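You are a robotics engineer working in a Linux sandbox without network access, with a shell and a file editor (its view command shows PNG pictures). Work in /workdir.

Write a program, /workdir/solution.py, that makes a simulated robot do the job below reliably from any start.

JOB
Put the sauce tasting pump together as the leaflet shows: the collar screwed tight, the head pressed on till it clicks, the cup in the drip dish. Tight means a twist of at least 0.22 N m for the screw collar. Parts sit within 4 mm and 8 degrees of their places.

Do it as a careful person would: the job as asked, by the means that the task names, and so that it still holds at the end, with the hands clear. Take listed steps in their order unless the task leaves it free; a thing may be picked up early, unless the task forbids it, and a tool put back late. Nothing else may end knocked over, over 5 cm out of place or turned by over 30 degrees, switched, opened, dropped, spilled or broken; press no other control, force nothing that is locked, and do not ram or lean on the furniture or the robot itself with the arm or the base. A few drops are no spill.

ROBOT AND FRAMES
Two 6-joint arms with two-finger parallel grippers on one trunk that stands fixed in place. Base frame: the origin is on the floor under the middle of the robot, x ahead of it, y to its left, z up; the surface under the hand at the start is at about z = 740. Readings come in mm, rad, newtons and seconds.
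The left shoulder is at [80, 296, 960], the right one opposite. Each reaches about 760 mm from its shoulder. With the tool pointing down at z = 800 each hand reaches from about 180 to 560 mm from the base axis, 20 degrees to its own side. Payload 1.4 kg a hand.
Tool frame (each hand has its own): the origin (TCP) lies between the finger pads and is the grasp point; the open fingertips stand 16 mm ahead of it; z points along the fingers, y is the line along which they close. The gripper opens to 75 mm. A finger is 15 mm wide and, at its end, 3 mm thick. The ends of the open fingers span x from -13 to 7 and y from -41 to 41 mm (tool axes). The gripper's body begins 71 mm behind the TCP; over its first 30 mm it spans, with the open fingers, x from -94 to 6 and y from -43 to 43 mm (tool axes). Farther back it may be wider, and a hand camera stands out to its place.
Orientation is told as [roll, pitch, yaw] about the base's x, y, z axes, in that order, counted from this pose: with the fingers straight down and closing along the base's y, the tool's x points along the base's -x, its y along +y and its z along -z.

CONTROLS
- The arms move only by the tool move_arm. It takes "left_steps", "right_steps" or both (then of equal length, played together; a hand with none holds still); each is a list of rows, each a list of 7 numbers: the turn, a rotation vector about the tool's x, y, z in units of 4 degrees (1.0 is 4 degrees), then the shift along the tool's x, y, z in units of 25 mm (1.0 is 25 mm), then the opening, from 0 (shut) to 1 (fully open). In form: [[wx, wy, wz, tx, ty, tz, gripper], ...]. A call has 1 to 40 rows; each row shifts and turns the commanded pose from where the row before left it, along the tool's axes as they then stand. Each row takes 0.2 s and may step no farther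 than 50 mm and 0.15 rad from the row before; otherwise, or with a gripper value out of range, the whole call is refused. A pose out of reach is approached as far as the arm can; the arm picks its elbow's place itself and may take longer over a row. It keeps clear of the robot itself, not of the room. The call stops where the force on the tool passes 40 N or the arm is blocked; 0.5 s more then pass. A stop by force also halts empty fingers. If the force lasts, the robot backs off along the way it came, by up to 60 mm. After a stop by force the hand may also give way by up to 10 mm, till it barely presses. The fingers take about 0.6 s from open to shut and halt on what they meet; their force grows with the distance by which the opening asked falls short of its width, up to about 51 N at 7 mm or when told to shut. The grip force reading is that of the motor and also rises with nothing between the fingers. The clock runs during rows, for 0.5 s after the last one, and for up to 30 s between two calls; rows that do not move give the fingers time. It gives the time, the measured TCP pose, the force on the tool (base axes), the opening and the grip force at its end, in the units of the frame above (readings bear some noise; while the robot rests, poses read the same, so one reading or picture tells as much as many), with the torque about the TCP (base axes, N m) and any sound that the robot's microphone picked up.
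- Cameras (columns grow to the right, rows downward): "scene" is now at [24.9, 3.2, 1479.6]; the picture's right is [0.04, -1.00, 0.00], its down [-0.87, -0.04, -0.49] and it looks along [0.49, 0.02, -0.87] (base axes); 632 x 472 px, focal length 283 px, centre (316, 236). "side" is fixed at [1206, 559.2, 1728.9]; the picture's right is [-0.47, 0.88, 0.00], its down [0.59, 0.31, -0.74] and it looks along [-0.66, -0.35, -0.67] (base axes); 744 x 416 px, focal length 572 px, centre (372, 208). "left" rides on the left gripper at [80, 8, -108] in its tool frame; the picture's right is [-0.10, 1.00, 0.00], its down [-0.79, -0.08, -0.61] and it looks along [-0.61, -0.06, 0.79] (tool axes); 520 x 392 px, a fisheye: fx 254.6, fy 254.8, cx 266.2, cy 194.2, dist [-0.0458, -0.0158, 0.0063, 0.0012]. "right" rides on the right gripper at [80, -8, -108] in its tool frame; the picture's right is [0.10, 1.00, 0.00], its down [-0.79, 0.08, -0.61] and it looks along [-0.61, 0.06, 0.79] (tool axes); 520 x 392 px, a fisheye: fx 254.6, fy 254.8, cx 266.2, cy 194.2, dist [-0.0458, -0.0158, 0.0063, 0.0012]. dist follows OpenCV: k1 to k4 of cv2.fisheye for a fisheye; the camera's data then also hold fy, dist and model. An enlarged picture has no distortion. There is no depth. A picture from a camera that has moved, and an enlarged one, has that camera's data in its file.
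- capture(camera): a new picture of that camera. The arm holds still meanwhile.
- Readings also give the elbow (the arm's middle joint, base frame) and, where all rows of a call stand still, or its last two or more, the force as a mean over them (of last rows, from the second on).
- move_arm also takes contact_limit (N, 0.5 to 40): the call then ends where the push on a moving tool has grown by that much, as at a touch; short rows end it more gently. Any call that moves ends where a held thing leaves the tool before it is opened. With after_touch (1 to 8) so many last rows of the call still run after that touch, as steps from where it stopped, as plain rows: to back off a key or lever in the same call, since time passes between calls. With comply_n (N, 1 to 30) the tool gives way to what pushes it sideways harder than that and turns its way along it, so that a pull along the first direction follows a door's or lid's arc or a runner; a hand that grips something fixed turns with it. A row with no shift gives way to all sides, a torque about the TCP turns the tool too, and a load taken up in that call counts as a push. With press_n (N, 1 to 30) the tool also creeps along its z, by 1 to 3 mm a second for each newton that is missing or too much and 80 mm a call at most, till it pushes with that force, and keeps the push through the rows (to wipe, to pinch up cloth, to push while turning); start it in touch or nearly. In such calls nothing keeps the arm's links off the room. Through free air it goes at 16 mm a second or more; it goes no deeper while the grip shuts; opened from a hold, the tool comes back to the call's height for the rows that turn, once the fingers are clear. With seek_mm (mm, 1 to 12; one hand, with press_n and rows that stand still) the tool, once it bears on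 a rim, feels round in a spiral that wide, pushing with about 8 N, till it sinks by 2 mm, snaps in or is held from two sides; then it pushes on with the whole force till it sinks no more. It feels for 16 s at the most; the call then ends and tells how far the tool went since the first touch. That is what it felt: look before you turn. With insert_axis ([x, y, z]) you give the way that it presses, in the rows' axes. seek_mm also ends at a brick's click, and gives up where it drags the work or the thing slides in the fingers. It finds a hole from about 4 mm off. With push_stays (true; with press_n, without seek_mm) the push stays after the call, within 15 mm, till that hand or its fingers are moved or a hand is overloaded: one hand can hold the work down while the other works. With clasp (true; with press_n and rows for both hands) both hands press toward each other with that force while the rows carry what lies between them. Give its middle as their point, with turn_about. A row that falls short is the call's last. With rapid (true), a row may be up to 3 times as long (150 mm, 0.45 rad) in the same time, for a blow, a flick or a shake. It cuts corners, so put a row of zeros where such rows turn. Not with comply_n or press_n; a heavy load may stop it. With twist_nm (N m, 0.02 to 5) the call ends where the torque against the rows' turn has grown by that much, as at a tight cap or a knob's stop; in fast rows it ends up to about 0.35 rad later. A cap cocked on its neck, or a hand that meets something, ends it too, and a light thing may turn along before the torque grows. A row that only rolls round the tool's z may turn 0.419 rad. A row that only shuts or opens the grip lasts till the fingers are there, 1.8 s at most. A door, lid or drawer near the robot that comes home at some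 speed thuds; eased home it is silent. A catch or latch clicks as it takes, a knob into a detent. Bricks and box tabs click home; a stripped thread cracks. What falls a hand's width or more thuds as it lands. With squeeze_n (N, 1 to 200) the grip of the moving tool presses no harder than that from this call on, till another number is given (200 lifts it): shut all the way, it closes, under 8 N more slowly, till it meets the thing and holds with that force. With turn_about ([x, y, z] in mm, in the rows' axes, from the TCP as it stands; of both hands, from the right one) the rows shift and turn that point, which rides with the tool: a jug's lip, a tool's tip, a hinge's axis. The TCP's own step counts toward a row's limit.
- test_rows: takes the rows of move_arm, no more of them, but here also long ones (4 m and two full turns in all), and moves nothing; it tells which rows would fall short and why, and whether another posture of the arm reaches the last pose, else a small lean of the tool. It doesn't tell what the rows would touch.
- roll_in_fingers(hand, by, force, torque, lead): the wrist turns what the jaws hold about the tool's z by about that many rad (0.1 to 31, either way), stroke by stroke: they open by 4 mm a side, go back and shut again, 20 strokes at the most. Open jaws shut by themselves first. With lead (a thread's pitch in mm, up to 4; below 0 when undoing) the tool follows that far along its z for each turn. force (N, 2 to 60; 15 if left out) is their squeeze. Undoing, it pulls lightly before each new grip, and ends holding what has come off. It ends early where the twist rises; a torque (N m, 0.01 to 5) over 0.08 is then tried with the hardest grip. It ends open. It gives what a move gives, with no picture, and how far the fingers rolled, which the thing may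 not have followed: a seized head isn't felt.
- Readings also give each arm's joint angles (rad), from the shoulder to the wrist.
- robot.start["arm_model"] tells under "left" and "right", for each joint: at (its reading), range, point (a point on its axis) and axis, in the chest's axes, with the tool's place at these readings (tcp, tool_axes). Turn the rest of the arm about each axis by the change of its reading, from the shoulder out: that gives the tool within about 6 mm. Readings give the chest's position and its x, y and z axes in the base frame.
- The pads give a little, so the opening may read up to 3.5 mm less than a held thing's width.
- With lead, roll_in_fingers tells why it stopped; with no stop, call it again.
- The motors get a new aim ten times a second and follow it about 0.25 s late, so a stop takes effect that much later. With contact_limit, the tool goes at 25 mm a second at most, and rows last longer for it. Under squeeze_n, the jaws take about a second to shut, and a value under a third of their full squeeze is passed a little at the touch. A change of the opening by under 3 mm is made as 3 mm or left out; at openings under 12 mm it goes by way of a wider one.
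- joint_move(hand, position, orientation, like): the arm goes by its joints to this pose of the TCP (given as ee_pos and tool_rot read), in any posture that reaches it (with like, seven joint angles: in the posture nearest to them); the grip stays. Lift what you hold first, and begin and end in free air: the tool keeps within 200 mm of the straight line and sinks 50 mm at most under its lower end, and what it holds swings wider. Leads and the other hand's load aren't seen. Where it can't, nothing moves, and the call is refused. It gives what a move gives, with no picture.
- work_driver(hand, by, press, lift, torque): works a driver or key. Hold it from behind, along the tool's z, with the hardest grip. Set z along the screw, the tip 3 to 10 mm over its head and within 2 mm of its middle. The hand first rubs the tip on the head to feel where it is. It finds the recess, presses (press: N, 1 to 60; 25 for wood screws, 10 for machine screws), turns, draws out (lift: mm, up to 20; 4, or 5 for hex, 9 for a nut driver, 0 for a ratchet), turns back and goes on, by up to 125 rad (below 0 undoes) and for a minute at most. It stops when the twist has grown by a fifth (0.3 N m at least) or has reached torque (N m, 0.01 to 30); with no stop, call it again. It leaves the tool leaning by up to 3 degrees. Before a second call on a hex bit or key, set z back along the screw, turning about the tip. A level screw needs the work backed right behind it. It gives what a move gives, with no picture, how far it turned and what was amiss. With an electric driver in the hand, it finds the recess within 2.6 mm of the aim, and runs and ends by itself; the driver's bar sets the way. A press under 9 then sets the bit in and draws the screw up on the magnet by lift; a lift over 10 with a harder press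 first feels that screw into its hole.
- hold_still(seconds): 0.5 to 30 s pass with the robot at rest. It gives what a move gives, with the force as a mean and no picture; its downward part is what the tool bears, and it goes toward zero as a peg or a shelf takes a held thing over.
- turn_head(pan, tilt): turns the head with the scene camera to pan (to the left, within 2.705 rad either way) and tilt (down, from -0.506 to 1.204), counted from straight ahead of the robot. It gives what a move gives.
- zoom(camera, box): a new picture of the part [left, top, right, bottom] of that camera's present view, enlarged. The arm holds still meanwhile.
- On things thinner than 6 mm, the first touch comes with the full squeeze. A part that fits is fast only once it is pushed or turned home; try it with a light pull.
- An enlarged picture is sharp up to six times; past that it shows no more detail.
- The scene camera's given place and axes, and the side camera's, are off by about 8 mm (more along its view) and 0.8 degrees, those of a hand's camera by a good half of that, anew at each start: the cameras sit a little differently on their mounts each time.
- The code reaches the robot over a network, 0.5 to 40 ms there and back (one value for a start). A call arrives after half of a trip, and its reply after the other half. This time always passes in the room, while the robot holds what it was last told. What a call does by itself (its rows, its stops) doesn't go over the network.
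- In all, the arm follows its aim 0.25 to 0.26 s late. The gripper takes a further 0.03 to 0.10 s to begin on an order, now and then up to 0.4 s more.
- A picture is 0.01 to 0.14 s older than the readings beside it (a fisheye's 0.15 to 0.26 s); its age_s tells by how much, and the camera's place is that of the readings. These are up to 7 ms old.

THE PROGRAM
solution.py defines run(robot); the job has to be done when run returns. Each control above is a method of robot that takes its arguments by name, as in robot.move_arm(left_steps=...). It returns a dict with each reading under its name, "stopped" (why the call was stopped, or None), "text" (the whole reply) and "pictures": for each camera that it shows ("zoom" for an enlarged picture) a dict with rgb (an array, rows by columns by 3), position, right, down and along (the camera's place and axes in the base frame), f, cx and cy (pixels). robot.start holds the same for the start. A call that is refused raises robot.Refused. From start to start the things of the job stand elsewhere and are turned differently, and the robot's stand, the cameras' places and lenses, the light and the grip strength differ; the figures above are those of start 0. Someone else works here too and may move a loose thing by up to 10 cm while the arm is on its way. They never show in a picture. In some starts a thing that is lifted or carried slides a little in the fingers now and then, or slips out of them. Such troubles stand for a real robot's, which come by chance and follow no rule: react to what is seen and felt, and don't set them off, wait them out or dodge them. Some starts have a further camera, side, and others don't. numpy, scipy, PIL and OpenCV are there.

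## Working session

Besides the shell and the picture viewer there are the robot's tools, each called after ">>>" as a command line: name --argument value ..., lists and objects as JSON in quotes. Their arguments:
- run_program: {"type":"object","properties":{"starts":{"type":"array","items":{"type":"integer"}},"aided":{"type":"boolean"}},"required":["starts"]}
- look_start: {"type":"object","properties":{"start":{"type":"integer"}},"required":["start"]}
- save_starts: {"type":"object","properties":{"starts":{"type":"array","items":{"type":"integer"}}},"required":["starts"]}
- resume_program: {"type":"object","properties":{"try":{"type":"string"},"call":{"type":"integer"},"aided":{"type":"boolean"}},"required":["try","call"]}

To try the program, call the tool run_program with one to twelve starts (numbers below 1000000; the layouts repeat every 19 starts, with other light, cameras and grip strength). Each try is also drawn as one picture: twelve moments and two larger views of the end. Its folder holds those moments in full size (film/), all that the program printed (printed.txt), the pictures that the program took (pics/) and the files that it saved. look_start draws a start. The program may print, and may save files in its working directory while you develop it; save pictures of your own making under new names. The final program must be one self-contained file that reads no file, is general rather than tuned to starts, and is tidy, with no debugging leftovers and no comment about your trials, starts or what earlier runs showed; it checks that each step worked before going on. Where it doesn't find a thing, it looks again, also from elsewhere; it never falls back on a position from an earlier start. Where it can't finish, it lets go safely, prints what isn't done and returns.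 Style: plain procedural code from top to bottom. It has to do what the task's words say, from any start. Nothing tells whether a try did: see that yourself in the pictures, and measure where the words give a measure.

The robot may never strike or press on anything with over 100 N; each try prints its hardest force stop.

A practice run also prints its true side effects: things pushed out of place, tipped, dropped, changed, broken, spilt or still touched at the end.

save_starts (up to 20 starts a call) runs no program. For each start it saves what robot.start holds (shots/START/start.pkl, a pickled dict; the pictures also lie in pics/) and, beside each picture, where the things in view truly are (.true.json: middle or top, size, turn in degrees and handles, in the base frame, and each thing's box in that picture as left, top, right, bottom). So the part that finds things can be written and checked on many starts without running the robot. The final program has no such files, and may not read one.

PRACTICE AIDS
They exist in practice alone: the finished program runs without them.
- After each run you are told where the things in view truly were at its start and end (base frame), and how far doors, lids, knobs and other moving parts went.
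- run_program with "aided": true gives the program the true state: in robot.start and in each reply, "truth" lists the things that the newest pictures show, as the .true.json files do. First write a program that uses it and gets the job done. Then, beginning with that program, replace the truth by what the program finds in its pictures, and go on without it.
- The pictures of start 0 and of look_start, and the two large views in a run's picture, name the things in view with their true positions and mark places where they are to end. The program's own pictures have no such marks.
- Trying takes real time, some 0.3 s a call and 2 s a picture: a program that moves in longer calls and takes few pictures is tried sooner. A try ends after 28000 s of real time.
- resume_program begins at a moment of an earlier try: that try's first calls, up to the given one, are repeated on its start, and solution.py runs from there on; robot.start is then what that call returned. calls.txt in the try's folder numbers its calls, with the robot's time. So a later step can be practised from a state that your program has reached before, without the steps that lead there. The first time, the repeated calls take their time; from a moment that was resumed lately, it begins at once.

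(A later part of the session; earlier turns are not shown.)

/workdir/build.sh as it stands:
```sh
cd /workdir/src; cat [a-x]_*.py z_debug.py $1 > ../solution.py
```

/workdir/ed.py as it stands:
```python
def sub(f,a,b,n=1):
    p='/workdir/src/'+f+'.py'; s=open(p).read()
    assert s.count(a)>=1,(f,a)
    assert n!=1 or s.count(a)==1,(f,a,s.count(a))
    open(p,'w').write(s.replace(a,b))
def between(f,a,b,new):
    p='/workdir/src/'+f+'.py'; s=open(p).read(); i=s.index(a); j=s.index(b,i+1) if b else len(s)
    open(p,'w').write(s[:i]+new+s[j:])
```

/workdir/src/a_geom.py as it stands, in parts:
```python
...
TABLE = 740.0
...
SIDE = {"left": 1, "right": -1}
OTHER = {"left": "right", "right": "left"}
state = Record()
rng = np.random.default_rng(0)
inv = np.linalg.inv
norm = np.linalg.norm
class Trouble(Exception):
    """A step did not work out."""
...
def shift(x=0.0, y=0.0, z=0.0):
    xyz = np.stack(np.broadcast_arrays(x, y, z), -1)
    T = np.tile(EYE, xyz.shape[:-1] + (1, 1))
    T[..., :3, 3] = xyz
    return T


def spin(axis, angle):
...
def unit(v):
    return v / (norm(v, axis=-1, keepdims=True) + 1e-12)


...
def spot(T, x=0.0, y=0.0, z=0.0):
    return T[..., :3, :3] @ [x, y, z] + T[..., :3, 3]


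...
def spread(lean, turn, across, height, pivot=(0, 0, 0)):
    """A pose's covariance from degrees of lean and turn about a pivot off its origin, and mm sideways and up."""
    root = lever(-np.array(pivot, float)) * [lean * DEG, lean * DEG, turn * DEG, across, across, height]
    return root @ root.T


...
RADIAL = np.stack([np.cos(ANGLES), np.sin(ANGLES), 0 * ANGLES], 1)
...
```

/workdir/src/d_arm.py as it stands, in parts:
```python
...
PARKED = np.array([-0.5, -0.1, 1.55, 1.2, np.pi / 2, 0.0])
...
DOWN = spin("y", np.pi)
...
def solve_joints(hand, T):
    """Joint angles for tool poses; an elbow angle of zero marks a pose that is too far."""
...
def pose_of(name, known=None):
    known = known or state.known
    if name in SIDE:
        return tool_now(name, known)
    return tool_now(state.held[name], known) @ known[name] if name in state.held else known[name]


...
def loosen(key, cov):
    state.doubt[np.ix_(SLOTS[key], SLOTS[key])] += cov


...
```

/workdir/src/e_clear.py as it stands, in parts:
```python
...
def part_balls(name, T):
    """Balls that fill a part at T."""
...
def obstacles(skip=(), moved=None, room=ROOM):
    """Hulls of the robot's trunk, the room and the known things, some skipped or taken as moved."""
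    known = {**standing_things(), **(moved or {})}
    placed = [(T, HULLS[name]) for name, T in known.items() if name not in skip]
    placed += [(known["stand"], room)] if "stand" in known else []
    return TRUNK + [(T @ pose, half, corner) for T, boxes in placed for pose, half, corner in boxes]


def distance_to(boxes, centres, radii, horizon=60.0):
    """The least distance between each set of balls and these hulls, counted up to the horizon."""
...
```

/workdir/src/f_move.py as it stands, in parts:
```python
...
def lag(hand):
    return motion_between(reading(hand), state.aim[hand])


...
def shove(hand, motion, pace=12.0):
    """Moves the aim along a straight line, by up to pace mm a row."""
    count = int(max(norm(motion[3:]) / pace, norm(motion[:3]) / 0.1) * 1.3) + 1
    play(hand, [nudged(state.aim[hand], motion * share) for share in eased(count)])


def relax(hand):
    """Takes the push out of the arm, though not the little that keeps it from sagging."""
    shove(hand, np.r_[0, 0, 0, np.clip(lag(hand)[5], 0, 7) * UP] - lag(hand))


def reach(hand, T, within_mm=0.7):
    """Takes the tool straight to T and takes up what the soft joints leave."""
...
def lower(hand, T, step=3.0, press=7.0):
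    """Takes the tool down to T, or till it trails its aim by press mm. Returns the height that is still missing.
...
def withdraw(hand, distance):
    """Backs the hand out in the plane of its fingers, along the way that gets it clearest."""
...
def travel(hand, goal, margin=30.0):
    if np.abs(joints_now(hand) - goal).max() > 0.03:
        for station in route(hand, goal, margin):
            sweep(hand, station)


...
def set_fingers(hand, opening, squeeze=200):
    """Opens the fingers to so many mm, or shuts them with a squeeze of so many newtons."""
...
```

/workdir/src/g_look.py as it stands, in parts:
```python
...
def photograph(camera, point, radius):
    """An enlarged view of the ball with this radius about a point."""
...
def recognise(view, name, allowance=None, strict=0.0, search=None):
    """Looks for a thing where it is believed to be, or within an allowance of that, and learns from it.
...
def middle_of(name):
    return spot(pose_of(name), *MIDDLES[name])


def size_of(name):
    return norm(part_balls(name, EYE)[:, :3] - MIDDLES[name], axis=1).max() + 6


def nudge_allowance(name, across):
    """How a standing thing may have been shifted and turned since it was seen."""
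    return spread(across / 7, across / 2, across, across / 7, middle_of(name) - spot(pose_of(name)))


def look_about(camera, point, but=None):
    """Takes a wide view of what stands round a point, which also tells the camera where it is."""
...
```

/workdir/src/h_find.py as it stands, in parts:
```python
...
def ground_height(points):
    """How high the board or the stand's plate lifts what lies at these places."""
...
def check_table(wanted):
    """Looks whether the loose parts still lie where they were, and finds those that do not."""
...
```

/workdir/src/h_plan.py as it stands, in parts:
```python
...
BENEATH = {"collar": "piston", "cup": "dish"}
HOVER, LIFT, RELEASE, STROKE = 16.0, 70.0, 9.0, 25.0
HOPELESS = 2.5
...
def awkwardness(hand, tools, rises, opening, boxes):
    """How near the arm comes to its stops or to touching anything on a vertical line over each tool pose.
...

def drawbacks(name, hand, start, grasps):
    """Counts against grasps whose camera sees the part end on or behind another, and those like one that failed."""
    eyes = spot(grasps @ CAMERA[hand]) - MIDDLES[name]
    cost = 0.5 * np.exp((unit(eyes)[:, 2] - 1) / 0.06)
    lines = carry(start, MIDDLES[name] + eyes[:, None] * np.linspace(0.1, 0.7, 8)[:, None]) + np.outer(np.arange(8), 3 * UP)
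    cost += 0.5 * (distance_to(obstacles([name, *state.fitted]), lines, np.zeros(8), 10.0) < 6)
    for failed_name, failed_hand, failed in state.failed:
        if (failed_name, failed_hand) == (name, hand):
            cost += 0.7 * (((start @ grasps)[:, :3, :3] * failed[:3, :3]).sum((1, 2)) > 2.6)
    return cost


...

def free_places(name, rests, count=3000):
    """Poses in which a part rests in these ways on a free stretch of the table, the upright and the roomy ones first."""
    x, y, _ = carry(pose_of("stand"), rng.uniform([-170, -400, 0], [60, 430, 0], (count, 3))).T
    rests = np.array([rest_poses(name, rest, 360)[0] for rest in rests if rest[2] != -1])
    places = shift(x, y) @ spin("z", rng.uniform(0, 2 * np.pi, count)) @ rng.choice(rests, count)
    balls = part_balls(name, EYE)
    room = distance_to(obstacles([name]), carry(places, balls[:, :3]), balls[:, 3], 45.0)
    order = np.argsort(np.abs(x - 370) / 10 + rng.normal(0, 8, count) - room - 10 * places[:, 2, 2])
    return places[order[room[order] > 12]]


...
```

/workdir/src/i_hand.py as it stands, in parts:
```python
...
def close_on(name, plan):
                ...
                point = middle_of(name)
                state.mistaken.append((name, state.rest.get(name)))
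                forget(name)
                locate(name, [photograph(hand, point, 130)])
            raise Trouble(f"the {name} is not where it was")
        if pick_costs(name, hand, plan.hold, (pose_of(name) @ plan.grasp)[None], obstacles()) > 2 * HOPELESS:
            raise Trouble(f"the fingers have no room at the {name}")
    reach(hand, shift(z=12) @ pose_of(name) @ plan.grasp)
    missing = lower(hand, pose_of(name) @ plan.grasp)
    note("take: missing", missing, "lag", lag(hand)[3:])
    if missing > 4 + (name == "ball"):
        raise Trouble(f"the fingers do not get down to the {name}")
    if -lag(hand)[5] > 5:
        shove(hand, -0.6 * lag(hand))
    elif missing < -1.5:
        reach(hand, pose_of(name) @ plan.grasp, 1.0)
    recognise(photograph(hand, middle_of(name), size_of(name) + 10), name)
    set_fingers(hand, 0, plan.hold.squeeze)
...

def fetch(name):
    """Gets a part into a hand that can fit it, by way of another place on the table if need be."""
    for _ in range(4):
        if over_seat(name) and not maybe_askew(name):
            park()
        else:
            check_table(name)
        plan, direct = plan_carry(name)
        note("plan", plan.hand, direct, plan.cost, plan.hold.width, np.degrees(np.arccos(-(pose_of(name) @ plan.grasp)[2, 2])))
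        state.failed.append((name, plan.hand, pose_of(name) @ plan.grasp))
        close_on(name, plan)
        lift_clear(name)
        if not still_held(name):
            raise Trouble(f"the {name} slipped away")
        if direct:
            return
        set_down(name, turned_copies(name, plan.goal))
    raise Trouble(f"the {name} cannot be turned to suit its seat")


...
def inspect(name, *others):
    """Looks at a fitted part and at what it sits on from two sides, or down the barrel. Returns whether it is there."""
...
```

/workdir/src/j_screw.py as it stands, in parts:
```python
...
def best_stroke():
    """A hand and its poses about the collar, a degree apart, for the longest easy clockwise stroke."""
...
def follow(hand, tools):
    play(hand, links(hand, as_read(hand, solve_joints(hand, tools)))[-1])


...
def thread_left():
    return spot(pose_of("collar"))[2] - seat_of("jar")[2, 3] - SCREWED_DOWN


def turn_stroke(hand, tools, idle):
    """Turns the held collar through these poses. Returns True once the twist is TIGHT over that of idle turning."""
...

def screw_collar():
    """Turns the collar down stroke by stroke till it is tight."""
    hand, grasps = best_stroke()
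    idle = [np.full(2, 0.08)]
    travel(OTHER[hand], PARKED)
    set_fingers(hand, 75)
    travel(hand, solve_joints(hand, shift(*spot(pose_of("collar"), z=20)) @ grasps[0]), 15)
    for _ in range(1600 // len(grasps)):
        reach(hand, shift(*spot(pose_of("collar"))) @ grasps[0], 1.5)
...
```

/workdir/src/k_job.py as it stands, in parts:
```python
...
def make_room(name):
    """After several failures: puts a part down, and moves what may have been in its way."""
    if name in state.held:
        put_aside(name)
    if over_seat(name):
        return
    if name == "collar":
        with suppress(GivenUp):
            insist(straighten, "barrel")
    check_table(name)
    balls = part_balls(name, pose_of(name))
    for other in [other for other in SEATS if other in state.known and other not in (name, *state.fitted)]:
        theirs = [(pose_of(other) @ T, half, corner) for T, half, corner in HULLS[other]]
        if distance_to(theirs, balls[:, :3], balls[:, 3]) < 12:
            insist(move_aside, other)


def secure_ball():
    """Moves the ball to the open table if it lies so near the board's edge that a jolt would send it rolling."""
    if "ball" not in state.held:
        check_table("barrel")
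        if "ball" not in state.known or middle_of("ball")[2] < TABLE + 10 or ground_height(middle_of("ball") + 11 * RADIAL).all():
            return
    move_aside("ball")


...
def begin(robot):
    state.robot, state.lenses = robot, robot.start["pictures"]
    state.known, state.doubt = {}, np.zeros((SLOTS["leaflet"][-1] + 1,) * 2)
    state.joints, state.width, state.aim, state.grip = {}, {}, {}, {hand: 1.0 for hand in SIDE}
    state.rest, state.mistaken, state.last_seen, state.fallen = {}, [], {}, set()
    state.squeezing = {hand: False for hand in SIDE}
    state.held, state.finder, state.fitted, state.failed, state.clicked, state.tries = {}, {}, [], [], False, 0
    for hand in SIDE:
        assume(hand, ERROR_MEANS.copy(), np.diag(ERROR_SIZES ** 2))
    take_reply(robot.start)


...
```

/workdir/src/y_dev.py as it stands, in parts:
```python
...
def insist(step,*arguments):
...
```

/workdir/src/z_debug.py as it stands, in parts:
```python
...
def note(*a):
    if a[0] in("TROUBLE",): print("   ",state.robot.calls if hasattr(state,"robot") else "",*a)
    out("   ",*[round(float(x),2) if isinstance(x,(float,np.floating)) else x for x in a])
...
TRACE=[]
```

```bash
cd /workdir; cat src/h_find.py; grep -n "RADIAL" src/a_geom.py; cat src/y_dev.py src/z_debug.py ed.py
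```

```text
# ---------------------------------------------------------------- finding things

# How a thing can rest, the usual ways first: its direction that points up, and the height of its middle.
RESTS = {
    "leaflet": [(0, 0, 1, 132)], "stand": [(0, 0, 1, 15)], "board": [(0, 0, 1, 8)],
    "head": [(0, 0, 1, 16), (-0.09, 0.95, 0.3, 12.3), (-0.09, -0.95, 0.3, 12.3), (0, 0, -1, 16)],
    "piston": [(0, 0, 1, 33), (1, 0, -0.09, 8.3)],
    "dish": [(0, 0, 1, 8), (0, 0, -1, 8)],
    "collar": [(0, 0, 1, 14), (0, 0, -1, 15), (1, 0, -0.73, 21.8)],
    "jar": [(0, 0, 1, 52), (1, 0, 0, 28), (0, 0, -1, 53)],
    "barrel": [(1, 0, 0.16, 13.5), (0, 0, -1, 56)],
    "cup": [(0, 0, 1, 18), (1, 0, 0.19, 18.7), (0, 0, -1, 18)],
    "spring": [(0, 0, 1, 18), (1, 0, 0, 9)],
    "ball": [(0, 0, 1, 6)],
}
# Ways of standing on an edge from which a part that was upside down tips over into a handier rest.
TIPPING = {"head": [(0, 1, -0.2, 21.3), (0, -1, -0.2, 21.3)], "cup": [(1, 0, -0.3, 26.4)], "collar": [(1, 0, 0.8, 28.8)],
           "dish": [(0, 1, 0.7, 25.1), (1, 0, 0.7, 28.1)]}
COLOURS = {"head": "red", "piston": "blue", "board": "green", "dish": "dark", "collar": "dark", "barrel": "pale",
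           "cup": "pale"}


def rest_poses(name, rest, step):
    """Poses of a thing that rests in this way over the base's origin, turned by steps of so many degrees."""
    T = shift(z=TABLE + rest[3]) @ inv(axes(MIDDLES[name], [1, 0, 0.01], rest[:3]))
    period = SEATS[name].turn if name in SEATS and abs(rest[2]) == 1 else 360
    return spin("z", np.arange(0, period if period > 15 else 1, step) * DEG) @ T


def rest_with(name, up, raised=0):
    """The rest of a part that has this direction up and touches the ground, or something so much higher."""
    balls = part_balls(name, shift(*-np.array(MIDDLES[name])))
    return *up, raised + (balls[:, 3] - balls[:, :3] @ up).max()


def any_rests(name):
    """Ways a part may lie on or against other things, some 18 degrees apart."""
    period = SEATS[name].turn
    return [rest_with(name, spot(spin("z", turn * DEG) @ spin("y", lean), z=1), 6) for lean in np.linspace(0, np.pi, 11)
            for turn in np.linspace(0, period, max(round(period * np.sin(lean) / 18), 1), endpoint=False)]


def colour_mask(view, name):
    """The pixels whose colour suits a thing."""
    masks = colour_masks(view)
    if name in COLOURS:
        return masks[COLOURS[name]]
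    return cv2.blur((masks["pale"] | masks["green"]).astype(np.float32), (41, 41)) > 0.3


def unexplained(view, skip=()):
    """The pixels that show neither the robot nor a known thing, though things may lie on flat and on skipped ones."""
    mask, boxes = np.ones(view.size[::-1], np.uint8), obstacles(skip, room=[])
    for hand in SIDE:
        centres, radii = arm_balls(hand, joints_now(hand), riding_balls(hand))
        boxes += [(shift(*centre), np.full(3, radius), radius) for centre, radius in zip(centres, radii)]
    for T, half, corner in boxes:
        points = carry(T, np.vstack([ring(z, *half[:2], corner, 0, 0)[::4] for z in (-half[2], half[2])]))
        depth = (points - spot(view.T)) @ view.T[:3, 2] - 20
        front, back = points[depth > 0, None], points[depth <= 0]
        cuts = front + (back - front) * (depth[depth > 0, None] / (depth[depth > 0, None] - depth[depth <= 0]))[..., None]
        if len(front) and hull_distance(T, half, corner, spot(view.T)) > 10:
            outline = cv2.convexHull(project(view, np.vstack([front[:, 0], *cuts])).astype(np.int32))
            cv2.polylines(mask, [outline], True, 0, 7)
            if half[2] > 6 or half[:2].min() < 60:
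                cv2.fillConvexPoly(mask, outline, 0)
    return mask


def ground_height(points):
    """How high the board or the stand's plate lifts what lies at these places."""
    height = 0 * points[..., 0]
    for name in {"board", "stand"} & set(state.known):
        T, half, _ = HULLS[name][0]
        height += 2 * half[2] * (np.abs(carry(inv(pose_of(name) @ T), points)[..., :2]) < half[:2] + 3).all(-1)
    return height


def ground_points(view, pixels, height):
    """Where the rays through these pixels are so high over the table."""
    rays = np.column_stack([(pixels - view.middle) / view.f, np.ones(len(pixels))]) @ view.T[:3, :3].T
    return spot(view.T) + rays * ((TABLE + height - view.T[2, 3]) / np.minimum(rays[:, 2], -0.05))[:, None]


def edge_scores(view, layers, name, T, offsets):
    """How well a thing at T matches the edge layers after each of these shifts."""
    central = shift(*offsets.mean(0)) @ T
    points, tangents = contour(SHAPES[name], spot(inv(central) @ view.T), size_of(name) / 6)
    chosen = np.unique(np.linspace(0, len(points) - 1, 70).astype(int))
    bins = direction_bins(pixels_and_normals(view, central, points[chosen], tangents[chosen])[1])
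    moves, score = (offsets @ view.T[:3, :3]).astype(np.float32), 0
    for point, k in zip(carry(inv(view.T) @ T, points[chosen]).astype(np.float32), bins):
        u, v = (((point[i] + moves[:, i]) * view.f / np.maximum(point[2] + moves[:, 2], 1) + view.middle[i] + 0.5)
                .astype(int).clip(0, view.size[i] - 1) for i in (0, 1))
        score += layers[k, v, u]
    return score / len(bins)


def guesses(view, name, about=None):
    """For each way a thing may rest and be turned, the pose at which it matches the unexplained edges best.

    About a given point it may lie askew on anything, so there only the very edges of known things are left out.
    """
    askew = about is not None
    beneath = [other for other in standing_things() if askew and other != "leaflet"]
    free = unexplained(view, beneath)
    layers = view.layers * free
    for other in beneath:
        pixels, normals = pixels_and_normals(view, pose_of(other), *visible_edges(view, other, pose_of(other), 3)[:2])
        for (u, v), k in zip(pixels.astype(int), direction_bins(normals)):
            layers[np.arange(k - 2, k + 3) % BINS, v - 3:v + 5, u - 3:u + 5] = 0
    size = size_of(name) * view.f / norm(ground_points(view, view.size[None] / 2, 0) - spot(view.T))
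    layers = np.array([cv2.dilate(layer, np.ones((max(int(size / 18 * askew), 1) * 2 + 1,) * 2)) for layer in layers])
    busy = cv2.blur((layers.max(0) > 0.6).astype(np.float32), (int(1.5 * size),) * 2) > 0.08
    likely = cv2.dilate(colour_mask(view, name) * free, np.ones((7, 7))) & busy
    stride = 3 + askew
    pixels, out = stride * np.argwhere(likely[::stride, ::stride])[:, ::-1], []
    for rest in any_rests(name) if askew else RESTS[name]:
        middles = ground_points(view, pixels, rest[3] + ground_height(ground_points(view, pixels, rest[3] + 4)))
        if askew:
            middles = middles[norm((middles - about)[:, :2], axis=1) < 175]
        elif name in SEATS:
            middles = middles[(np.abs(carry(inv(pose_of("stand")), middles)[:, :2] - [25, -70]) < [265, 570]).all(1)]
        for T in rest_poses(name, rest, 18 if askew else 400 / size) if len(middles) else ():
            if name not in ("leaflet", "stand") or T[0, 0] > 0.7:
                offsets = middles - spot(T, *MIDDLES[name])
                u, v = project(view, middles).astype(int).clip(0, view.size - 1).T
                score = edge_scores(view, layers, name, T, offsets) - clutter(view, name, shift(*middles.mean(0)))[v, u]
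                out.append(Record(score=score.max(), view=view, rest=rest, T=shift(*offsets[score.argmax()]) @ T))
    return out


def rest_allowance(name, T, across):
    """How far off a thing at rest may be; near the board it may lie partly on it."""
    uneven = name in SEATS and np.ptp(ground_height(spot(T, *MIDDLES[name]) + (size_of(name) + 9) * RADIAL)) > 0
    lean = 5 if uneven and name in ("barrel", "head") else 0.3 if abs(T[2, 2]) > 0.999 else 2
    turn = min(400 / size_of(name), 5)
    return spread(lean, turn, across, 4 if uneven else 0.4, T[:3, :3] @ MIDDLES[name])


def colour_share(view, name, T):
    u, v = project(view, part_balls(name, T)[:, :3]).astype(int).clip(0, view.size - 1).T
    return colour_mask(view, name)[v, u].mean()


def merit(view, name, fit):
    """A fit's quality, less if little of the thing shows or its colour is wrong."""
    return fit.quality * min(fit.share + 0.3, 1) * min(colour_share(view, name, fit.T) + 0.4, 1)


def locate(name, views):
    """Looks for a thing all over these views, makes sure of it in a close-up and adds it to what is known."""
    fits, tested = [], []
    for view in views:
        view.T = camera_now(view.camera)
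        place_blockers(view)
    ranked = sorted((g for view in views for g in guesses(view, name)), key=lambda g: -g.score)
    for guess in [g for rest in RESTS[name] for g in [g for g in ranked if g.rest == rest][:5]]:
        range_doubt = along((0.006 if "stand" in state.known else 0.025) * (spot(guess.T) - spot(guess.view.T)))
        guess.doubt = rest_allowance(name, guess.T, 3) + spread(0.7, 0, 0, 2) + range_doubt
        fit = sight(guess.view, name, guess.T, guess.doubt)
        guess.merit = merit(guess.view, name, fit)
        if guess.merit > good_fit(name) + 0.08:
            fits.append(guess)
    for guess in sorted(fits, key=lambda g: 0.13 * (g.rest != RESTS[name][0]) - g.merit
                        + 0.25 * state.mistaken.count((name, g.rest))):
        if all(norm(spot(guess.T) - place) > 10 for place in tested):
            tested.append(spot(guess.T))
            assume(name, guess.T, rest_allowance(name, guess.T, 10))
            note("located", name, guess.merit, guess.view.camera, middle_of(name), guess.T[2, :3])
            view = photograph(guess.view.camera, middle_of(name), size_of(name) + 20)
            if recognise(view, name, strict=0.08, search=guess.doubt + spread(0.5, 0.5, 2, 1)):
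                state.finder[name], state.rest[name] = guess.view.camera, guess.rest
                return
            forget(name)


def end_over_end(name, T):
    return T @ shift(z=2 * MIDDLES[name][2]) @ spin("x", np.pi)


def askew_poses(view, name, about):
    """The few poses, of all that a part can have about a point, that fit a view best."""
    place_blockers(view)
    ranked, fits = sorted(guesses(view, name, about), key=lambda g: -g.score), []
    while ranked and len(fits) < 30:
        T = ranked[0].T
        ranked = [g for g in ranked if norm(motion_between(T, g.T) * [60, 60, 60, 1, 1, 1]) > 28]
        doubt = spread(7, 7, 3, 3, T[:3, :3] @ MIDDLES[name]) + along(12 * unit(spot(T) - spot(view.T)))
        fits.append(sight(view, name, T, doubt))
    poses = [fit.T for fit in sorted(fits, key=lambda fit: -merit(view, name, fit))[:6]]
    return poses + [end_over_end(name, T) for T in poses[:2]]


def agreement(views, name, T, first):
    """How well the views agree on a part that the first one shows at T, and the pose that they make of it."""
    out, depth = Record(T=T, total=0, explained=0), 16
    for view in sorted(views, key=lambda view: view is first):
        doubt = spread(3, 3, 2.5, 2.5, T[:3, :3] @ MIDDLES[name]) + along(depth * unit(spot(T) - spot(first.T)))
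        fit = sight(view, name, out.T, doubt)
        gain = fit.quality * min(colour_share(view, name, fit.T) + 0.6, 1) - good_fit(name) - 0.05
        out.total += gain * min(fit.share / 0.5, 1)
        out.explained += gain * fit.length
        if gain > 0 and fit.share > 0.3:
            out.T, depth = fit.T, 2
    return out


def search_round(name, point):
    """Looks for a part in any pose at all about a point, from the head and from both hands."""
    views, poses = [], []
    for camera in ("scene", *SIDE):
        with suppress(NoWay):
            if camera in SIDE:
                look_from(camera, point, [(0.3, -0.7 * SIDE[camera], -1)], 270, 50)
            views.append(look_about(camera, point))
            poses += [(T, views[-1]) for T in askew_poses(views[-1], name, point)]
    best = max((agreement(views, name, *pose) for pose in [*poses, (seat_of(name), views[0])]), key=lambda a: a.explained)
    note("search round", name, best.total, len(views), spot(best.T, *MIDDLES[name]), best.T[2, :3])
    if best.total > 0.3:
        T = end_over_end(name, best.T) if name == "spring" and best.T[2, 2] < 0 else best.T
        assume(name, T, spread(4, 4, 4, 4, T[:3, :3] @ MIDDLES[name]))
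        state.finder[name] = state.rest[name] = None
        for view in views[1:]:
            recognise(view, name)
    park()
    if name in state.known:
        recognise(photograph("scene", middle_of(name), size_of(name) + 20), name)
    return name in state.known


def missing_parts():
    return [name for name in RESTS if name in SEATS and name not in state.known]


def table_spots():
    return [spot(pose_of("stand"), x, y) for x in (-160, 60) for y in (-130, 130, -400, 400)]


def search_from_head():
    if missing_parts():
        views = [photograph("scene", point, 150) for point in table_spots()]
        for name in missing_parts():
            locate(name, views)


def search_from_hands(wanted):
    """The hands' cameras go over the table till all parts are found, and more closely for the one wanted now."""
    for distance, slant in ((300, -0.3), (260, 0.4)):
        for point in table_spots():
            hand = "left" if point[1] > pose_of("stand")[1, 3] else "right"
            if wanted in missing_parts() or (missing_parts() and slant < 0):
                with suppress(NoWay):
                    look_from(hand, point, [(slant, 0, -1)], distance, 50)
                    view = photograph(hand, point, 0.55 * distance)
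                    for name in missing_parts():
                        locate(name, [view])
                    travel(hand, PARKED)


def maybe_askew(name):
    """Whether a part has fallen, or has been sought in vain as if it lay flat."""
    return name != "ball" and (name in state.fallen or state.tries > 2)


def check_table(wanted):
    """Looks whether the loose parts still lie where they were, and finds those that do not."""
    park()
    views = [photograph("scene", spot(pose_of("stand"), -30, y), 230) for y in (-250, 250)]
    for name in SEATS:
        if name in state.known and name not in state.fitted and state.finder[name] == "scene":
            view, allowance = views[int(middle_of(name)[1] > pose_of("stand")[1, 3])], nudge_allowance(name, 1.5)
            if not recognise(view, name, allowance, strict=0.12):
                if recognise(photograph("scene", middle_of(name), size_of(name) + 20), name, allowance) is False:
                    note("gone", name)
                    forget(name)
    was_over_seat = over_seat(wanted)
    if maybe_askew(wanted):
        forget(wanted)
        for point in state.last_seen.get(wanted, []) + table_spots() * (state.tries % 4 == 3):
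            if search_round(wanted, point):
                break
    search_from_head()
    search_from_hands(wanted)
    if wanted not in state.known:
        if not was_over_seat:
            raise Trouble(f"the {wanted} is nowhere to be seen")
        assume(wanted, seat_of(wanted), spread(3, 3, 3, 5))


def turn_head(pan, tilt):
    command("turn_head", pan=pan, tilt=tilt)
    picture = state.robot.capture(camera="scene")["pictures"]["scene"]
    T = axes(picture["position"], picture["right"], picture["along"])
    assume("scene", T, spread(0.6, 0.6, 5, 5) + along(18 * T[:3, 2]))
    if "stand" in state.known:
        recognise(photograph("scene", middle_of("stand"), 160), "stand")


def survey():
    """Finds the stand, the leaflet, the board and the parts, and learns the errors of both arms."""
    park()
    for pan, tilt in ((0, 1.05), (0.3, 0.95), (-0.3, 1.15)):
        turn_head(pan, tilt)
        for name, point in (("stand", (420, 0, TABLE)), ("leaflet", (600, 220, 870)), ("board", (370, 240, TABLE))):
            for radius in (270, 400):
                if name not in state.known:
                    locate(name, [photograph("scene", np.array(point), radius)])
        if {"stand", "leaflet", "board"} <= set(state.known):
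            break
    if "stand" not in state.known:
        raise Trouble("the stand is nowhere to be seen")
    if pan:
        turn_head(0, 1.05)
    search_from_head()
    for hand in SIDE:
        calibrate(hand)


187:RADIAL = np.stack([np.cos(ANGLES), np.sin(ANGLES), 0 * ANGLES], 1)
192:    return np.column_stack([QUADRANTS * [a - corner, b - corner] + [x, y], 0 * ANGLES + z]) + corner * RADIAL
213:            normals = np.cross(np.cross(UP, RADIAL), high - low)
228:    level = unit(resample(RADIAL, step / piece.radius, 16))
real_run, real_insist, ALL = run, insist, list(STEPS)
DEPTH=[0]
def insist(step,*arguments):
    if DEPTH[0]: out("    nested",step.__name__,arguments); print("    nested",step.__name__,arguments); return real_insist(step,*arguments)
    k=[i for i,s in enumerate(ALL) if s[1] is step and tuple(s[2:])==arguments and i>=state.at][0]; state.at=k+1
    mark(f"{k} {ALL[k][0]}")
    DEPTH[0]=1
    try: real_insist(step,*arguments)
    finally:
        DEPTH[0]=0
        if k==0 and "stand" in state.known: against_truth()
        elif arguments: out("    truth",{n:(t["centre"],t["tilt"],t["yaw"]) for n,t in state.robot.truth.items() if n in(arguments[0],SEATS[arguments[0]].on)})
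        save()
def run(robot):
    global begin
    robot=Spy(robot); t0=time.time(); state.at=0
    if robot.start["t"]>0:
        state.at=first=int(resume(robot).split()[0]); state.at=first; STEPS[:first]=[]; begin=lambda robot:None
    try: real_run(robot)
    except Exception: print("CRASH",traceback.format_exc()[-400:])
    mark("99 end"); save(); print("calls",robot.calls,"pics",len(LOG),"real",round(time.time()-t0),"cpu",round(time.process_time()))
import pickle, time, traceback
np.set_printoptions(precision=2, suppress=True, linewidth=170)
LOG = []
NAMES = {"square pump jar": "jar", "pump barrel": "barrel", "valve ball": "ball", "pump spring": "spring", "pump piston": "piston",
         "screw collar": "collar", "pump head": "head", "drip dish": "dish", "tasting cup": "cup", "pump stand": "stand",
         "drying board": "board", "pump leaflet": "leaflet"}
def truth_pose(t):
    n = NAMES[t["name"]]; c = np.array(t["centre"]); yaw = t["yaw"] * DEG; tilt = t["tilt"] * DEG
    if n == "stand": return shift(c[0], c[1], 740) @ spin("z", yaw + 90 * DEG) @ shift(33)
    if n == "board": return shift(c[0], c[1], 740) @ spin("z", yaw + 90 * DEG)
    if n == "leaflet": return shift(c[0], c[1], 740) @ spin("z", yaw + 90 * DEG) @ shift(-92)
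    if n == "ball": return shift(*c)
    if n == "head": return shift(*c) @ spin("z", yaw - 90 * DEG) @ shift(-28.3, 0, -16)
    if tilt > 0.8: return shift(*c) @ spin("z", yaw - 90 * DEG) @ spin("y", tilt) @ shift(z=-t["size"][2] / 2)
    return shift(*c) @ spin("z", yaw) @ shift(z=-t["size"][2] / 2)
def draw(view, items, scale=1, gamma=0.8):
    im = cv2.resize((255 * (view.rgb / 255.) ** gamma).astype(np.uint8), None, fx=scale, fy=scale, interpolation=cv2.INTER_CUBIC)
    for name, T, *col in items:
        for u in project(view, carry(T, visible_edges(view, name, T)[0])):
            cv2.circle(im, tuple(int(round(((a + .5) * scale - .5) * 16)) for a in u), 13, col[0] if col else (255, 0, 255), -1, cv2.LINE_AA, 4)
    return im
import copy
def snapshot():
    d={k:copy.deepcopy(v) for k,v in vars(state).items() if k not in("robot","reply","lenses","hold")}; d["hold"]=Record(**{**vars(getattr(state,"hold",Record())),"grasps":None})
    d["reply"]={a:b for a,b in state.reply.items() if a not in("pictures","truth")}; d["doubt"]=d["doubt"].astype(np.float64)
    return d
def restore(d):
    state.squeezing={h:False for h in SIDE}; state.clicked=False; state.rest={}; state.mistaken=[]; state.last_seen={}; state.fallen=set()
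    for k,v in d.items(): setattr(state,k,copy.deepcopy(v))
VERBOSE=True
def report(view,name,T,cov,fit):
    m=motion_between(T,fit.T); m[3:]=spot(fit.T,*MIDDLES.get(name,(0,0,0)))-spot(T,*MIDDLES.get(name,(0,0,0)))
    if LOG: LOG[-1].setdefault("fits",[]).append((name,T,fit.T,fit.quality))
    if VERBOSE: out(f"      #{len(LOG)-1} {view.camera[0]} {name} q{fit.quality:.2f} sh{fit.share:.2f} s{surprise(T,cov,fit.T):.0f} d{np.round(m[:3]/DEG,1)}{np.round(m[3:],1)}")
class Spy:
    def __init__(self, robot): self.r = robot; self.start = robot.start; self.Refused = robot.Refused; self.calls = 0; self.truth = {NAMES[t['name']]: t for t in robot.start.get('truth', []) if t['name'] in NAMES}
    def __getattr__(self, name):
        def f(**k):
            r = getattr(self.r, name)(**k); self.calls += 1
            for t in r.get("truth", []):
                if t["name"] in NAMES: self.truth[NAMES[t["name"]]] = t
            if name == "zoom":
                p = r["pictures"]["zoom"]
                LOG.append(dict(camera=k["camera"], call=self.calls, pic={a: b for a, b in p.items() if a != "rgb"}, truth=r.get("truth"), state=snapshot()))
            elif r.get("stopped") or "out of reach" in r["text"] or "heard" in r["text"]:
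                out("   !!", self.calls, name, r.get("stopped"), [l for l in r["text"].split("\n") if "reach" in l or "heard" in l])
            return r
        return f
MARKS=[]
OUT=[]
def out(*a): OUT.append(" ".join(map(str,a)))
def note(*a):
    if a[0] in("TROUBLE",): print("   ",state.robot.calls if hasattr(state,"robot") else "",*a)
    out("   ",*[round(float(x),2) if isinstance(x,(float,np.floating)) else x for x in a])
def mark(label):
    MARKS.append(dict(label=label,call=state.robot.calls,t=state.reply["t"],state=snapshot(),lenses={c:{**l,"rgb":np.zeros(l["rgb"].shape[:2]+(0,))} for c,l in state.lenses.items()},truth=dict(state.robot.truth)))
    out(f"== {label} at call {state.robot.calls} t {state.reply['t']:.0f}")
def resume(robot):
    import glob
    for f in sorted(glob.glob("/workdir/runs/*/marks.pkl"))[::-1]:
        for m in pickle.load(open(f,"rb")):
            if abs(m["t"]-robot.start["t"])<1.5 and norm(np.subtract(m["state"]["reply"]["left_ee_pos"],robot.start["left_ee_pos"]))<1.5 and norm(np.subtract(m["state"]["reply"]["right_ee_pos"],robot.start["right_ee_pos"]))<1.5:
                restore(m["state"]); state.robot=robot; state.lenses=m["lenses"]; robot.calls=m["call"]; robot.truth={**m["truth"],**robot.truth}; take_reply(dict(robot.start,stopped=None))
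                out("resumed",f,m["label"]); return m["label"]
    raise SystemExit(f"no mark for t={robot.start['t']}")
def save():
    open("out.txt","w").write("\n".join(OUT)+"\n"); pickle.dump(LOG, open("log.pkl", "wb")); pickle.dump(MARKS, open("marks.pkl", "wb"))
def against_truth():
    out("   off truth:",{n:np.round(middle_of(n)-spot(truth_pose(t),*MIDDLES[n])).tolist() for n,t in state.robot.truth.items() if n in state.known and n!="leaflet"})
def resume_log(robot, run):
    l=[l for l in pickle.load(open(f"/workdir/runs/{run}/log.pkl","rb")) if l["state"]["reply"]["t"]<=robot.start["t"]+.01][-1]
    restore(l["state"]); state.robot=robot; state.lenses=pickle.load(open("/workdir/runs/018_start0/marks.pkl","rb"))[0]["lenses"]; state.aim={}; take_reply(dict(robot.start,stopped=None))
TRACE=[]
def sub(f,a,b,n=1):
    p='/workdir/src/'+f+'.py'; s=open(p).read()
    assert s.count(a)>=1,(f,a)
    assert n!=1 or s.count(a)==1,(f,a,s.count(a))
    open(p,'w').write(s.replace(a,b))
def between(f,a,b,new):
    p='/workdir/src/'+f+'.py'; s=open(p).read(); i=s.index(a); j=s.index(b,i+1) if b else len(s)
    open(p,'w').write(s[:i]+new+s[j:])
```

```bash
cd /workdir; sed -n 1,110p src/a_geom.py | grep -n "def \|^[A-Z]" ; grep -n "def shift" -A10 src/a_geom.py; cat src/g_look.py
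```

```text
3:Things are found by laying the outlines of their known shapes on the edges in the pictures.
4:Poses are 4 x 4 matrices in the base frame, in mm. A part's own z axis points up when it is fitted.
15:TABLE = 740.0
16:DEG = np.pi / 180
17:EYE = np.eye(4)
18:UP = np.array([0.0, 0.0, 1.0])
19:SIDE = {"left": 1, "right": -1}
20:OTHER = {"left": "right", "right": "left"}
41:def shift(x=0.0, y=0.0, z=0.0):
48:def spin(axis, angle):
57:def unit(v):
61:def axes(position, x, z):
70:def carry(T, points):
74:def spot(T, x=0.0, y=0.0, z=0.0):
78:def nudged(T, motion):
86:def motion_between(A, B):
92:def lever(offset):
97:def spread(lean, turn, across, height, pivot=(0, 0, 0)):
103:def along(offset):
110:def sections(rows):
41:def shift(x=0.0, y=0.0, z=0.0):
42-    xyz = np.stack(np.broadcast_arrays(x, y, z), -1)
43-    T = np.tile(EYE, xyz.shape[:-1] + (1, 1))
44-    T[..., :3, 3] = xyz
45-    return T
46-
47-
48-def spin(axis, angle):
49-    i, j = ("xyz".index(axis) + 1) % 3, ("xyz".index(axis) + 2) % 3
50-    T = np.tile(EYE, np.shape(angle) + (1, 1))
51-    T[..., i, i] = T[..., j, j] = np.cos(angle)
# ---------------------------------------------------------------- looking

def good_fit(name):
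    """The share of a thing's edges that must match for it to count as seen."""
    return {"spring": 0.33, "ball": 0.37, "jar": 0.38, "cup": 0.36, "dish": 0.36, "stand": 0.5}.get(name, 0.42)


def photograph(camera, point, radius):
    """An enlarged view of the ball with this radius about a point."""
    lens = state.lenses[camera]
    if camera != "scene":
        command("hold_still", seconds=0.5)
    local = spot(inv(camera_now(camera)), *point)
    if camera == "scene":
        middle, half = lens["f"] * local[:2] / local[2], lens["f"] * radius / local[2] * np.array([4 / 3, 1])
    else:
        angle = np.arctan2(norm(local[:2]), local[2])
        bent = angle * (1 + np.polyval([*lens["dist"][::-1], 0], angle ** 2))
        middle, half = lens["f"] * bent * unit(local[:2]), np.full(2, lens["f"] * radius / norm(local))
    size = np.array(lens["rgb"].shape[1::-1])
    half = np.minimum(half * max(1, size[0] / 12 / half[0]), size / 2)
    middle = np.clip(middle + [lens["cx"], lens["cy"]], half, size - half)
    box = np.round(np.r_[middle - half, middle + half]).astype(int).tolist()
    view = make_view(state.robot.zoom(camera=camera, box=box)["pictures"]["zoom"], camera_now(camera))
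    view.camera = camera
    return view


def place_blockers(view):
    view.blockers = {name: (SHAPES[name], apparent(view, name)) for name in state.known if name in SHAPES}
    for hand in SIDE:
        shape = finger_shapes(state.width[hand]) + HAND_SHAPE * (hand != view.camera)
        view.blockers[hand] = (shape, apparent(view, hand))


def recognise(view, name, allowance=None, strict=0.0, search=None):
    """Looks for a thing where it is believed to be, or within an allowance of that, and learns from it.

    A covariance to search within takes the place of the belief's own.
    Returns True if it is there, False if it is not, and None if too little of it would show.
    """
    place_blockers(view)
    T, H = expectation(view, name)
    extra = 0 if allowance is None else H[:, SLOTS[name]] @ allowance @ H[:, SLOTS[name]].T
    cov = (2 * H @ state.doubt @ H.T + extra if search is None else search) + spread(0.3, 0.3, 0.3, 0.3)
    fit = sight(view, name, T, cov)
    report(view, name, T, cov, fit)
    if fit.quality < good_fit(name) + strict or surprise(T, cov, fit.T) > 30:
        return False if fit.share > 0.25 else None
    if allowance is not None:
        loosen(name, allowance)
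    learn(view, fit, T, H)
    return True


def middle_of(name):
    return spot(pose_of(name), *MIDDLES[name])


def size_of(name):
    return norm(part_balls(name, EYE)[:, :3] - MIDDLES[name], axis=1).max() + 6


def nudge_allowance(name, across):
    """How a standing thing may have been shifted and turned since it was seen."""
    return spread(across / 7, across / 2, across, across / 7, middle_of(name) - spot(pose_of(name)))


def look_about(camera, point, but=None):
    """Takes a wide view of what stands round a point, which also tells the camera where it is."""
    view = photograph(camera, point, 130)
    for other in sorted(standing_things(), key=lambda other: -size_of(other)):
        if other not in (but, "leaflet", *state.fitted) and norm(middle_of(other) - point) < size_of(other) + 90:
            recognise(view, other, nudge_allowance(other, 1.0 if other in SEATS else 0.3), strict=0.08)
    view.T = camera_now(camera)
    return view


def viewpoints(hand, point, directions, distance, scatter, count=12000):
    """Joint angles from which the hand's camera sees a point past its fingers, the best first."""
    looks = unit(directions[rng.integers(len(directions), size=count)] + rng.normal(0, scatter, (count, 3)))
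    ranges, offsets = distance * (1 + np.abs(rng.normal(0, 2 * scatter, count))), rng.normal(0, 0.15, (2, count))
    cameras = axes(point - looks * ranges[:, None], rng.normal(size=(count, 3)), looks)
    q = solve_joints(hand, cameras @ spin("x", -0.4 - np.abs(offsets[0]) / 2) @ spin("y", offsets[1])
                     @ inv(camera_mount(hand)))
    cost = 3 * cdist(looks, directions).min(1) + ranges / distance + 0.15 * norm(q - joints_now(hand), axis=1)
    good = np.flatnonzero(joint_slack(hand, q) > 0.08)
    lines = point - looks[good, None] * (ranges[good, None] * np.linspace(0.25, 1, 16))[..., None]
    past_arm = gap_to_balls(lines, *arm_balls(OTHER[hand], joints_now(OTHER[hand]), HAND_BALLS)).min(1)
    good = good[np.minimum(distance_to(obstacles(), lines, np.zeros(16)), past_arm) > 12]
    return q[good[np.argsort(cost[good])[:400]]]


def look_from(hand, point, directions, distance, margin=30.0, coming=()):
    """Brings a hand's camera to where it looks at a point as nearly along one of these directions as it can.

    It leaves room for the other arm's coming joint angles.
    """
    for scatter in (0.15, 0.3, 0.6):
        q = viewpoints(hand, point, unit(np.array(directions, float)), distance, scatter)
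        for other_q in (None, *coming):
            q = q[clearance(hand, q, riding_balls(hand), obstacles(), other_q) > margin] if len(q) else q
        for _ in range(3):
            if len(q):
                with suppress(NoWay):
                    return travel(hand, q[0], margin)
                q = q[norm(q - q[0], axis=1) > 0.8]
    raise NoWay(f"the {hand} camera cannot get a view")


def calibrate(hand):
    """The hand looks at its own fingers, and at the stand from several sides."""
    count, s = 0, SIDE[hand]
    for x, y in ((0.3, -0.2), (0, 0.25), (0.7, -0.1), (0.1, -0.7), (0.6, -0.6)) * 2:
        look_from(hand, middle_of("stand"), [(x, s * y, -1)], 260 if count else 300, 30 if count else 55)
        if count < 2:
            set_fingers(hand, (75, 30)[count])
            recognise(photograph(hand, spot(tool_now(hand)), state.width[hand] / 2 + 24), hand)
            set_fingers(hand, 75)
        count += bool(recognise(photograph(hand, middle_of("stand"), 120 if count else 150), "stand"))
        if count == 5:
            break
    travel(hand, PARKED)
    if count < 3:
        raise Trouble(f"the {hand} camera does not make out the stand")
```

```bash
cd /workdir; python - <<'E'
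from ed import *
sub('h_plan','''def free_places(''','''def plan_rake(name, count=1500):
    """A hand, its pose in the part's frame and a direction to push a hemmed-in part with shut fingers; or None."""
    balls, boxes = part_balls(name, pose_of(name)), obstacles([name])
    turns, tilts, sides = rng.uniform(-1, 1, (3, count))
    tools = spin("z", np.pi * turns) @ spin("y", 0.5 * tilts) @ DOWN
    ways = tools[:, :3, 1] * np.sign(sides)[:, None]
    rears = (ways @ (balls[:, :3] - middle_of(name)).T - balls[:, 3]).min(1)
    tips = middle_of(name) + (rears - 9)[:, None] * ways
    tools = shift(*tips.T[:2], TABLE + ground_height(tips)) @ tools @ shift(z=-16)
    before, midway, after = (distance_to(boxes, balls[:, :3] + push * ways[:, None], balls[:, 3]) for push in (0, 6, 16))
    costs = np.array([awkwardness(hand, tools, (6, 30, LIFT), 0, obstacles())
                      + awkwardness(hand, shift(*RAKE * ways.T) @ tools, (6, 30), 0, boxes) for hand in SIDE])
    costs += np.where((before < 12) & (midway > before) & (after > before + 7), tilts ** 2 - (after - before - 16) / 5, np.inf)
    side, k = np.unravel_index(costs.argmin(), costs.shape)
    if costs.min() < 2 * HOPELESS:
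        return Record(hand=list(SIDE)[side], grasp=inv(pose_of(name)) @ tools[k], way=ways[k])


def free_places(''')
sub('h_plan','HOVER, LIFT, RELEASE, STROKE = 16.0, 70.0, 9.0, 25.0','HOVER, LIFT, RELEASE, STROKE, RAKE = 16.0, 70.0, 9.0, 25.0, 24.0')
sub('h_plan','''def drawbacks(name, hand, start, grasps):
    """Counts against grasps whose camera sees the part end on or behind another, and those like one that failed."""
''','''def brink(ball):
    """The direction in which the board falls off right beside the ball at this pose; zero if it does not."""
    return unit(RADIAL[ground_height(spot(ball) + 11 * RADIAL) < spot(ball)[2] - TABLE - 10].sum(0))


def drawbacks(name, hand, start, grasps):
    """Counts against grasps whose camera sees the part end on or behind another, and those like one that failed.

    A ball at the brink is best taken with a finger in the way of its fall.
    """
''')
sub('h_plan','''    for failed_name, failed_hand, failed in state.failed:''','''    if name == "ball":
        cost += norm(np.cross((start @ grasps)[:, :3, 1], brink(start)), axis=1)
    for failed_name, failed_hand, failed in state.failed:''')
sub('k_job','''or middle_of("ball")[2] < TABLE + 10 or ground_height(middle_of("ball") + 11 * RADIAL).all():''','''or not brink(pose_of("ball")).any():''')
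sub('i_hand','''    missing = lower(hand, pose_of(name) @ plan.grasp)
''','''    if name == "ball":
        lower(hand, shift(z=3) @ pose_of(name) @ plan.grasp)
        set_fingers(hand, 16)
    missing = lower(hand, pose_of(name) @ plan.grasp)
''')
sub('i_hand','''def fetch(name):''','''def rake_out(name, plan):
    """Pushes a part away from the edge that it lies against, with the shut fingertips."""
    hand = plan.hand
    set_fingers(hand, 0)
    travel(OTHER[hand], PARKED)
    travel(hand, solve_joints(hand, shift(z=LIFT) @ pose_of(name) @ plan.grasp))
    look_about(hand, middle_of(name), name)
    for height in (LIFT, 35, 14):
        reach(hand, shift(z=height) @ pose_of(name) @ plan.grasp, 1.0)
        recognise(photograph(hand, middle_of(name), size_of(name) + 10 + height / 3), name, nudge_allowance(name, 1))
    reach(hand, shift(z=8) @ pose_of(name) @ plan.grasp)
    lower(hand, shift(z=-3) @ pose_of(name) @ plan.grasp, 2, 4)
    shove(hand, np.r_[0, 0, 0, RAKE * plan.way] - 0.5 * lag(hand), 3)
    relax(hand)
    withdraw(hand, 50)
    check_table(name)


def fetch(name):''')
sub('k_job','''            insist(move_aside, other)
''','''            insist(move_aside, other)
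    plan = plan_rake(name)
    if plan:
        rake_out(name, plan)
''')
sub('k_job','puts a part down, and moves what may have been in its way.','puts a part down, moves what may have been in its way, and gets it off an edge.')
between('j_screw','def screw_collar():',None,'''def come_to_collar(hand, grasp):
    travel(OTHER[hand], PARKED)
    set_fingers(hand, 75)
    travel(hand, solve_joints(hand, shift(*spot(pose_of("collar"), z=20)) @ grasp), 15)


def grip_collar(hand, grasps):
    """Looks at the collar and shuts the fingers on it by the first grasp. Returns the tool's poses for all of them."""
    reach(hand, shift(*spot(pose_of("collar"))) @ grasps[0], 1.5)
    view = photograph(hand, spot(pose_of("collar")), 60)
    recognise(view, "jar", spread(0.2, 1, 0.5, 0.05))
    if not (recognise(view, "collar", spread(0.3, 0.1, 0.7, 1.2)) or recognise(view, "collar", spread(3, 0.1, 3, 3))):
        raise Trouble("the collar is not on the jar")
    tools = shift(*spot(pose_of("collar"))) @ grasps
    reach(hand, tools[0])
    set_fingers(hand, 0, 40)
    return tools


def unscrew_collar(hand, grasps):
    """Turns the collar back by a stroke more than it has been turned on."""
    come_to_collar(hand, grasps[-1])
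    while state.strokes >= 0:
        tools = grip_collar(hand, grasps[::-1])
        follow(hand, shift(z=2) @ tools[::6])
        state.strokes -= 1
        relax(hand)
        set_fingers(hand, 75)
        follow(hand, tools[::-6])
    withdraw(hand, 50)
    state.strokes = 0
    state.fitted.remove("collar")


def screw_collar():
    """Turns the collar down stroke by stroke till it is tight; if it binds on the way, it is set on anew."""
    if "collar" not in state.fitted:
        for step, name in ((move_aside, "collar"), (straighten, "barrel"), (install, "collar")):
            insist(step, name)
    hand, grasps = best_stroke()
    idle = [np.full(2, 0.08)]
    come_to_collar(hand, grasps[0])
    for _ in range(1600 // len(grasps)):
        tools = grip_collar(hand, grasps)
        state.strokes += 1
        TRACE.clear()
        tight = turn_stroke(hand, shift(z=-3) @ tools, idle)
        note("left", thread_left(), " ".join(TRACE[-12:]))
        relax(hand)
        set_fingers(hand, 75)
        if tight:
            withdraw(hand, 50)
            for name in ("jar", "barrel", "piston", "collar"):
                loosen(name, nudge_allowance(name, 1.5))
            if not inspect("collar", "piston"):
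                raise Trouble("the collar is not to be seen")
            note("thread left", thread_left())
            if thread_left() < 3:
                return
            unscrew_collar(hand, grasps)
            raise Trouble("the collar binds before it is down")
        follow(hand, tools[::-6])
    raise Trouble("the collar does not get tight")
''')
sub('k_job','''state.held, state.finder, state.fitted, state.failed, state.clicked, state.tries = {}, {}, [], [], False, 0''','''state.held, state.finder, state.fitted, state.failed = {}, {}, [], []
    state.clicked, state.tries, state.strokes = False, 0, 0''')
sub('z_debug','state.clicked=False; state.rest={}','state.clicked=False; state.strokes=0; state.rest={}')
E
sed -n 55,60p src/a_geom.py; grep -h "thread left" runs/0[45]*/out.txt | awk '{print $3}' | sort -n | tr '\n' ' '; sh build.sh y_dev.py; grep "^==" runs/056_start191/out.txt runs/056_start192/out.txt
```

```text
def unit(v):
    return v / (norm(v, axis=-1, keepdims=True) + 1e-12)


-1.72 -1.12 -0.9 -0.81 -0.79 -0.56 -0.54 -0.52 -0.43 -0.42 -0.32 -0.3 -0.28 -0.27 -0.26 -0.25 -0.24 -0.23 -0.19 -0.19 -0.14 -0.13 -0.12 -0.11 -0.1 -0.06 -0.02 0.01 0.05 0.06 0.08 0.1 0.11 0.14 0.17 0.18 0.2 0.2 0.21 0.23 0.23 0.27 0.29 0.3 0.3 0.31 0.34 0.37 0.37 0.37 0.38 0.4 0.4 0.43 0.43 0.54 0.58 0.58 0.66 0.68 0.74 0.83 1.01 1.31 runs/056_start191/out.txt:== 0 the look round at call 0 t 0
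runs/056_start191/out.txt:== 1 the jar in the stand at call 75 t 110
runs/056_start191/out.txt:== 2 the ball kept from rolling at call 171 t 198
runs/056_start191/out.txt:== 3 the barrel in the jar at call 239 t 262
runs/056_start191/out.txt:== 4 the ball in the barrel at call 401 t 405
runs/056_start191/out.txt:== 99 end at call 669 t 555
runs/056_start192/out.txt:== 0 the look round at call 0 t 0
runs/056_start192/out.txt:== 1 the jar in the stand at call 75 t 109
runs/056_start192/out.txt:== 2 the ball kept from rolling at call 205 t 223
runs/056_start192/out.txt:== 3 the barrel in the jar at call 209 t 232
runs/056_start192/out.txt:== 4 the ball in the barrel at call 429 t 446
runs/056_start192/out.txt:== 5 the spring in the barrel at call 523 t 546
runs/056_start192/out.txt:== 6 the piston in the barrel at call 734 t 742
runs/056_start192/out.txt:== 7 the barrel in the middle of the jar at call 836 t 839
runs/056_start192/out.txt:== 8 the collar on the jar at call 905 t 908
runs/056_start192/out.txt:== 9 the collar screwed tight at call 1086 t 1071
runs/056_start192/out.txt:== 99 end at call 1218 t 1260
```

```bash
cd /workdir; echo 'del STEPS[5:]' > src/y_stop.py; sh build.sh "y_stop.py y_dev.py"
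```

```text
(no output)
```

>>> resume_program --try "056_start191" --call 401

```text
start 191: the program ran to its end; ended at 593 s after 197 calls; force stops 0; side effects: none; picture: runs/057_start191/film.png
truly, at the start (base frame, mm): square pump jar middle [462.0, -265.0, 792.0], turned 147.0 degrees; pump barrel middle [315.0, 197.0, 761.0], turned 48.0 degrees; valve ball middle [229.0, 81.0, 754.0], turned -109.0 degrees; pump spring middle [449.0, 135.0, 758.0], turned 19.0 degrees; pump piston middle [468.0, 27.0, 773.0], turned -121.0 degrees; drip dish middle [309.0, -334.0, 748.0], turned -25.0 degrees; tasting cup middle [542.0, -381.0, 758.0], turned 57.0 degrees; screw collar middle [570.0, -296.0, 754.0], turned 153.0 degrees; pump head middle [439.0, 338.0, 756.0], turned -174.0 degrees; pump stand middle [408.0, -100.0, 760.0], turned -90.0 degrees; drying board middle [311.0, 136.0, 767.0], turned -87.0 degrees; pump leaflet middle [614.0, 140.0, 873.0], turned -90.0 degrees
truly, at the end (base frame, mm): square pump jar middle [439.0, -101.0, 802.0], turned 180.0 degrees; pump barrel middle [438.0, -102.0, 813.0], turned 69.0 degrees; valve ball middle [438.0, -102.0, 815.0], turned 34.0 degrees; pump spring middle [449.0, 135.0, 758.0], turned 19.0 degrees; pump piston middle [468.0, 27.0, 773.0], turned -121.0 degrees; drip dish middle [309.0, -334.0, 748.0], turned -25.0 degrees; tasting cup middle [542.0, -381.0, 758.0], turned 57.0 degrees; screw collar middle [570.0, -296.0, 754.0], turned 153.0 degrees; pump head middle [439.0, 338.0, 756.0], turned -174.0 degrees
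    406 TROUBLE no hand can get at the ball
    419 TROUBLE no hand can get at the ball
    512 TROUBLE the fingers do not get down to the ball
calls 598 pics 63 real 103 cpu 25
```

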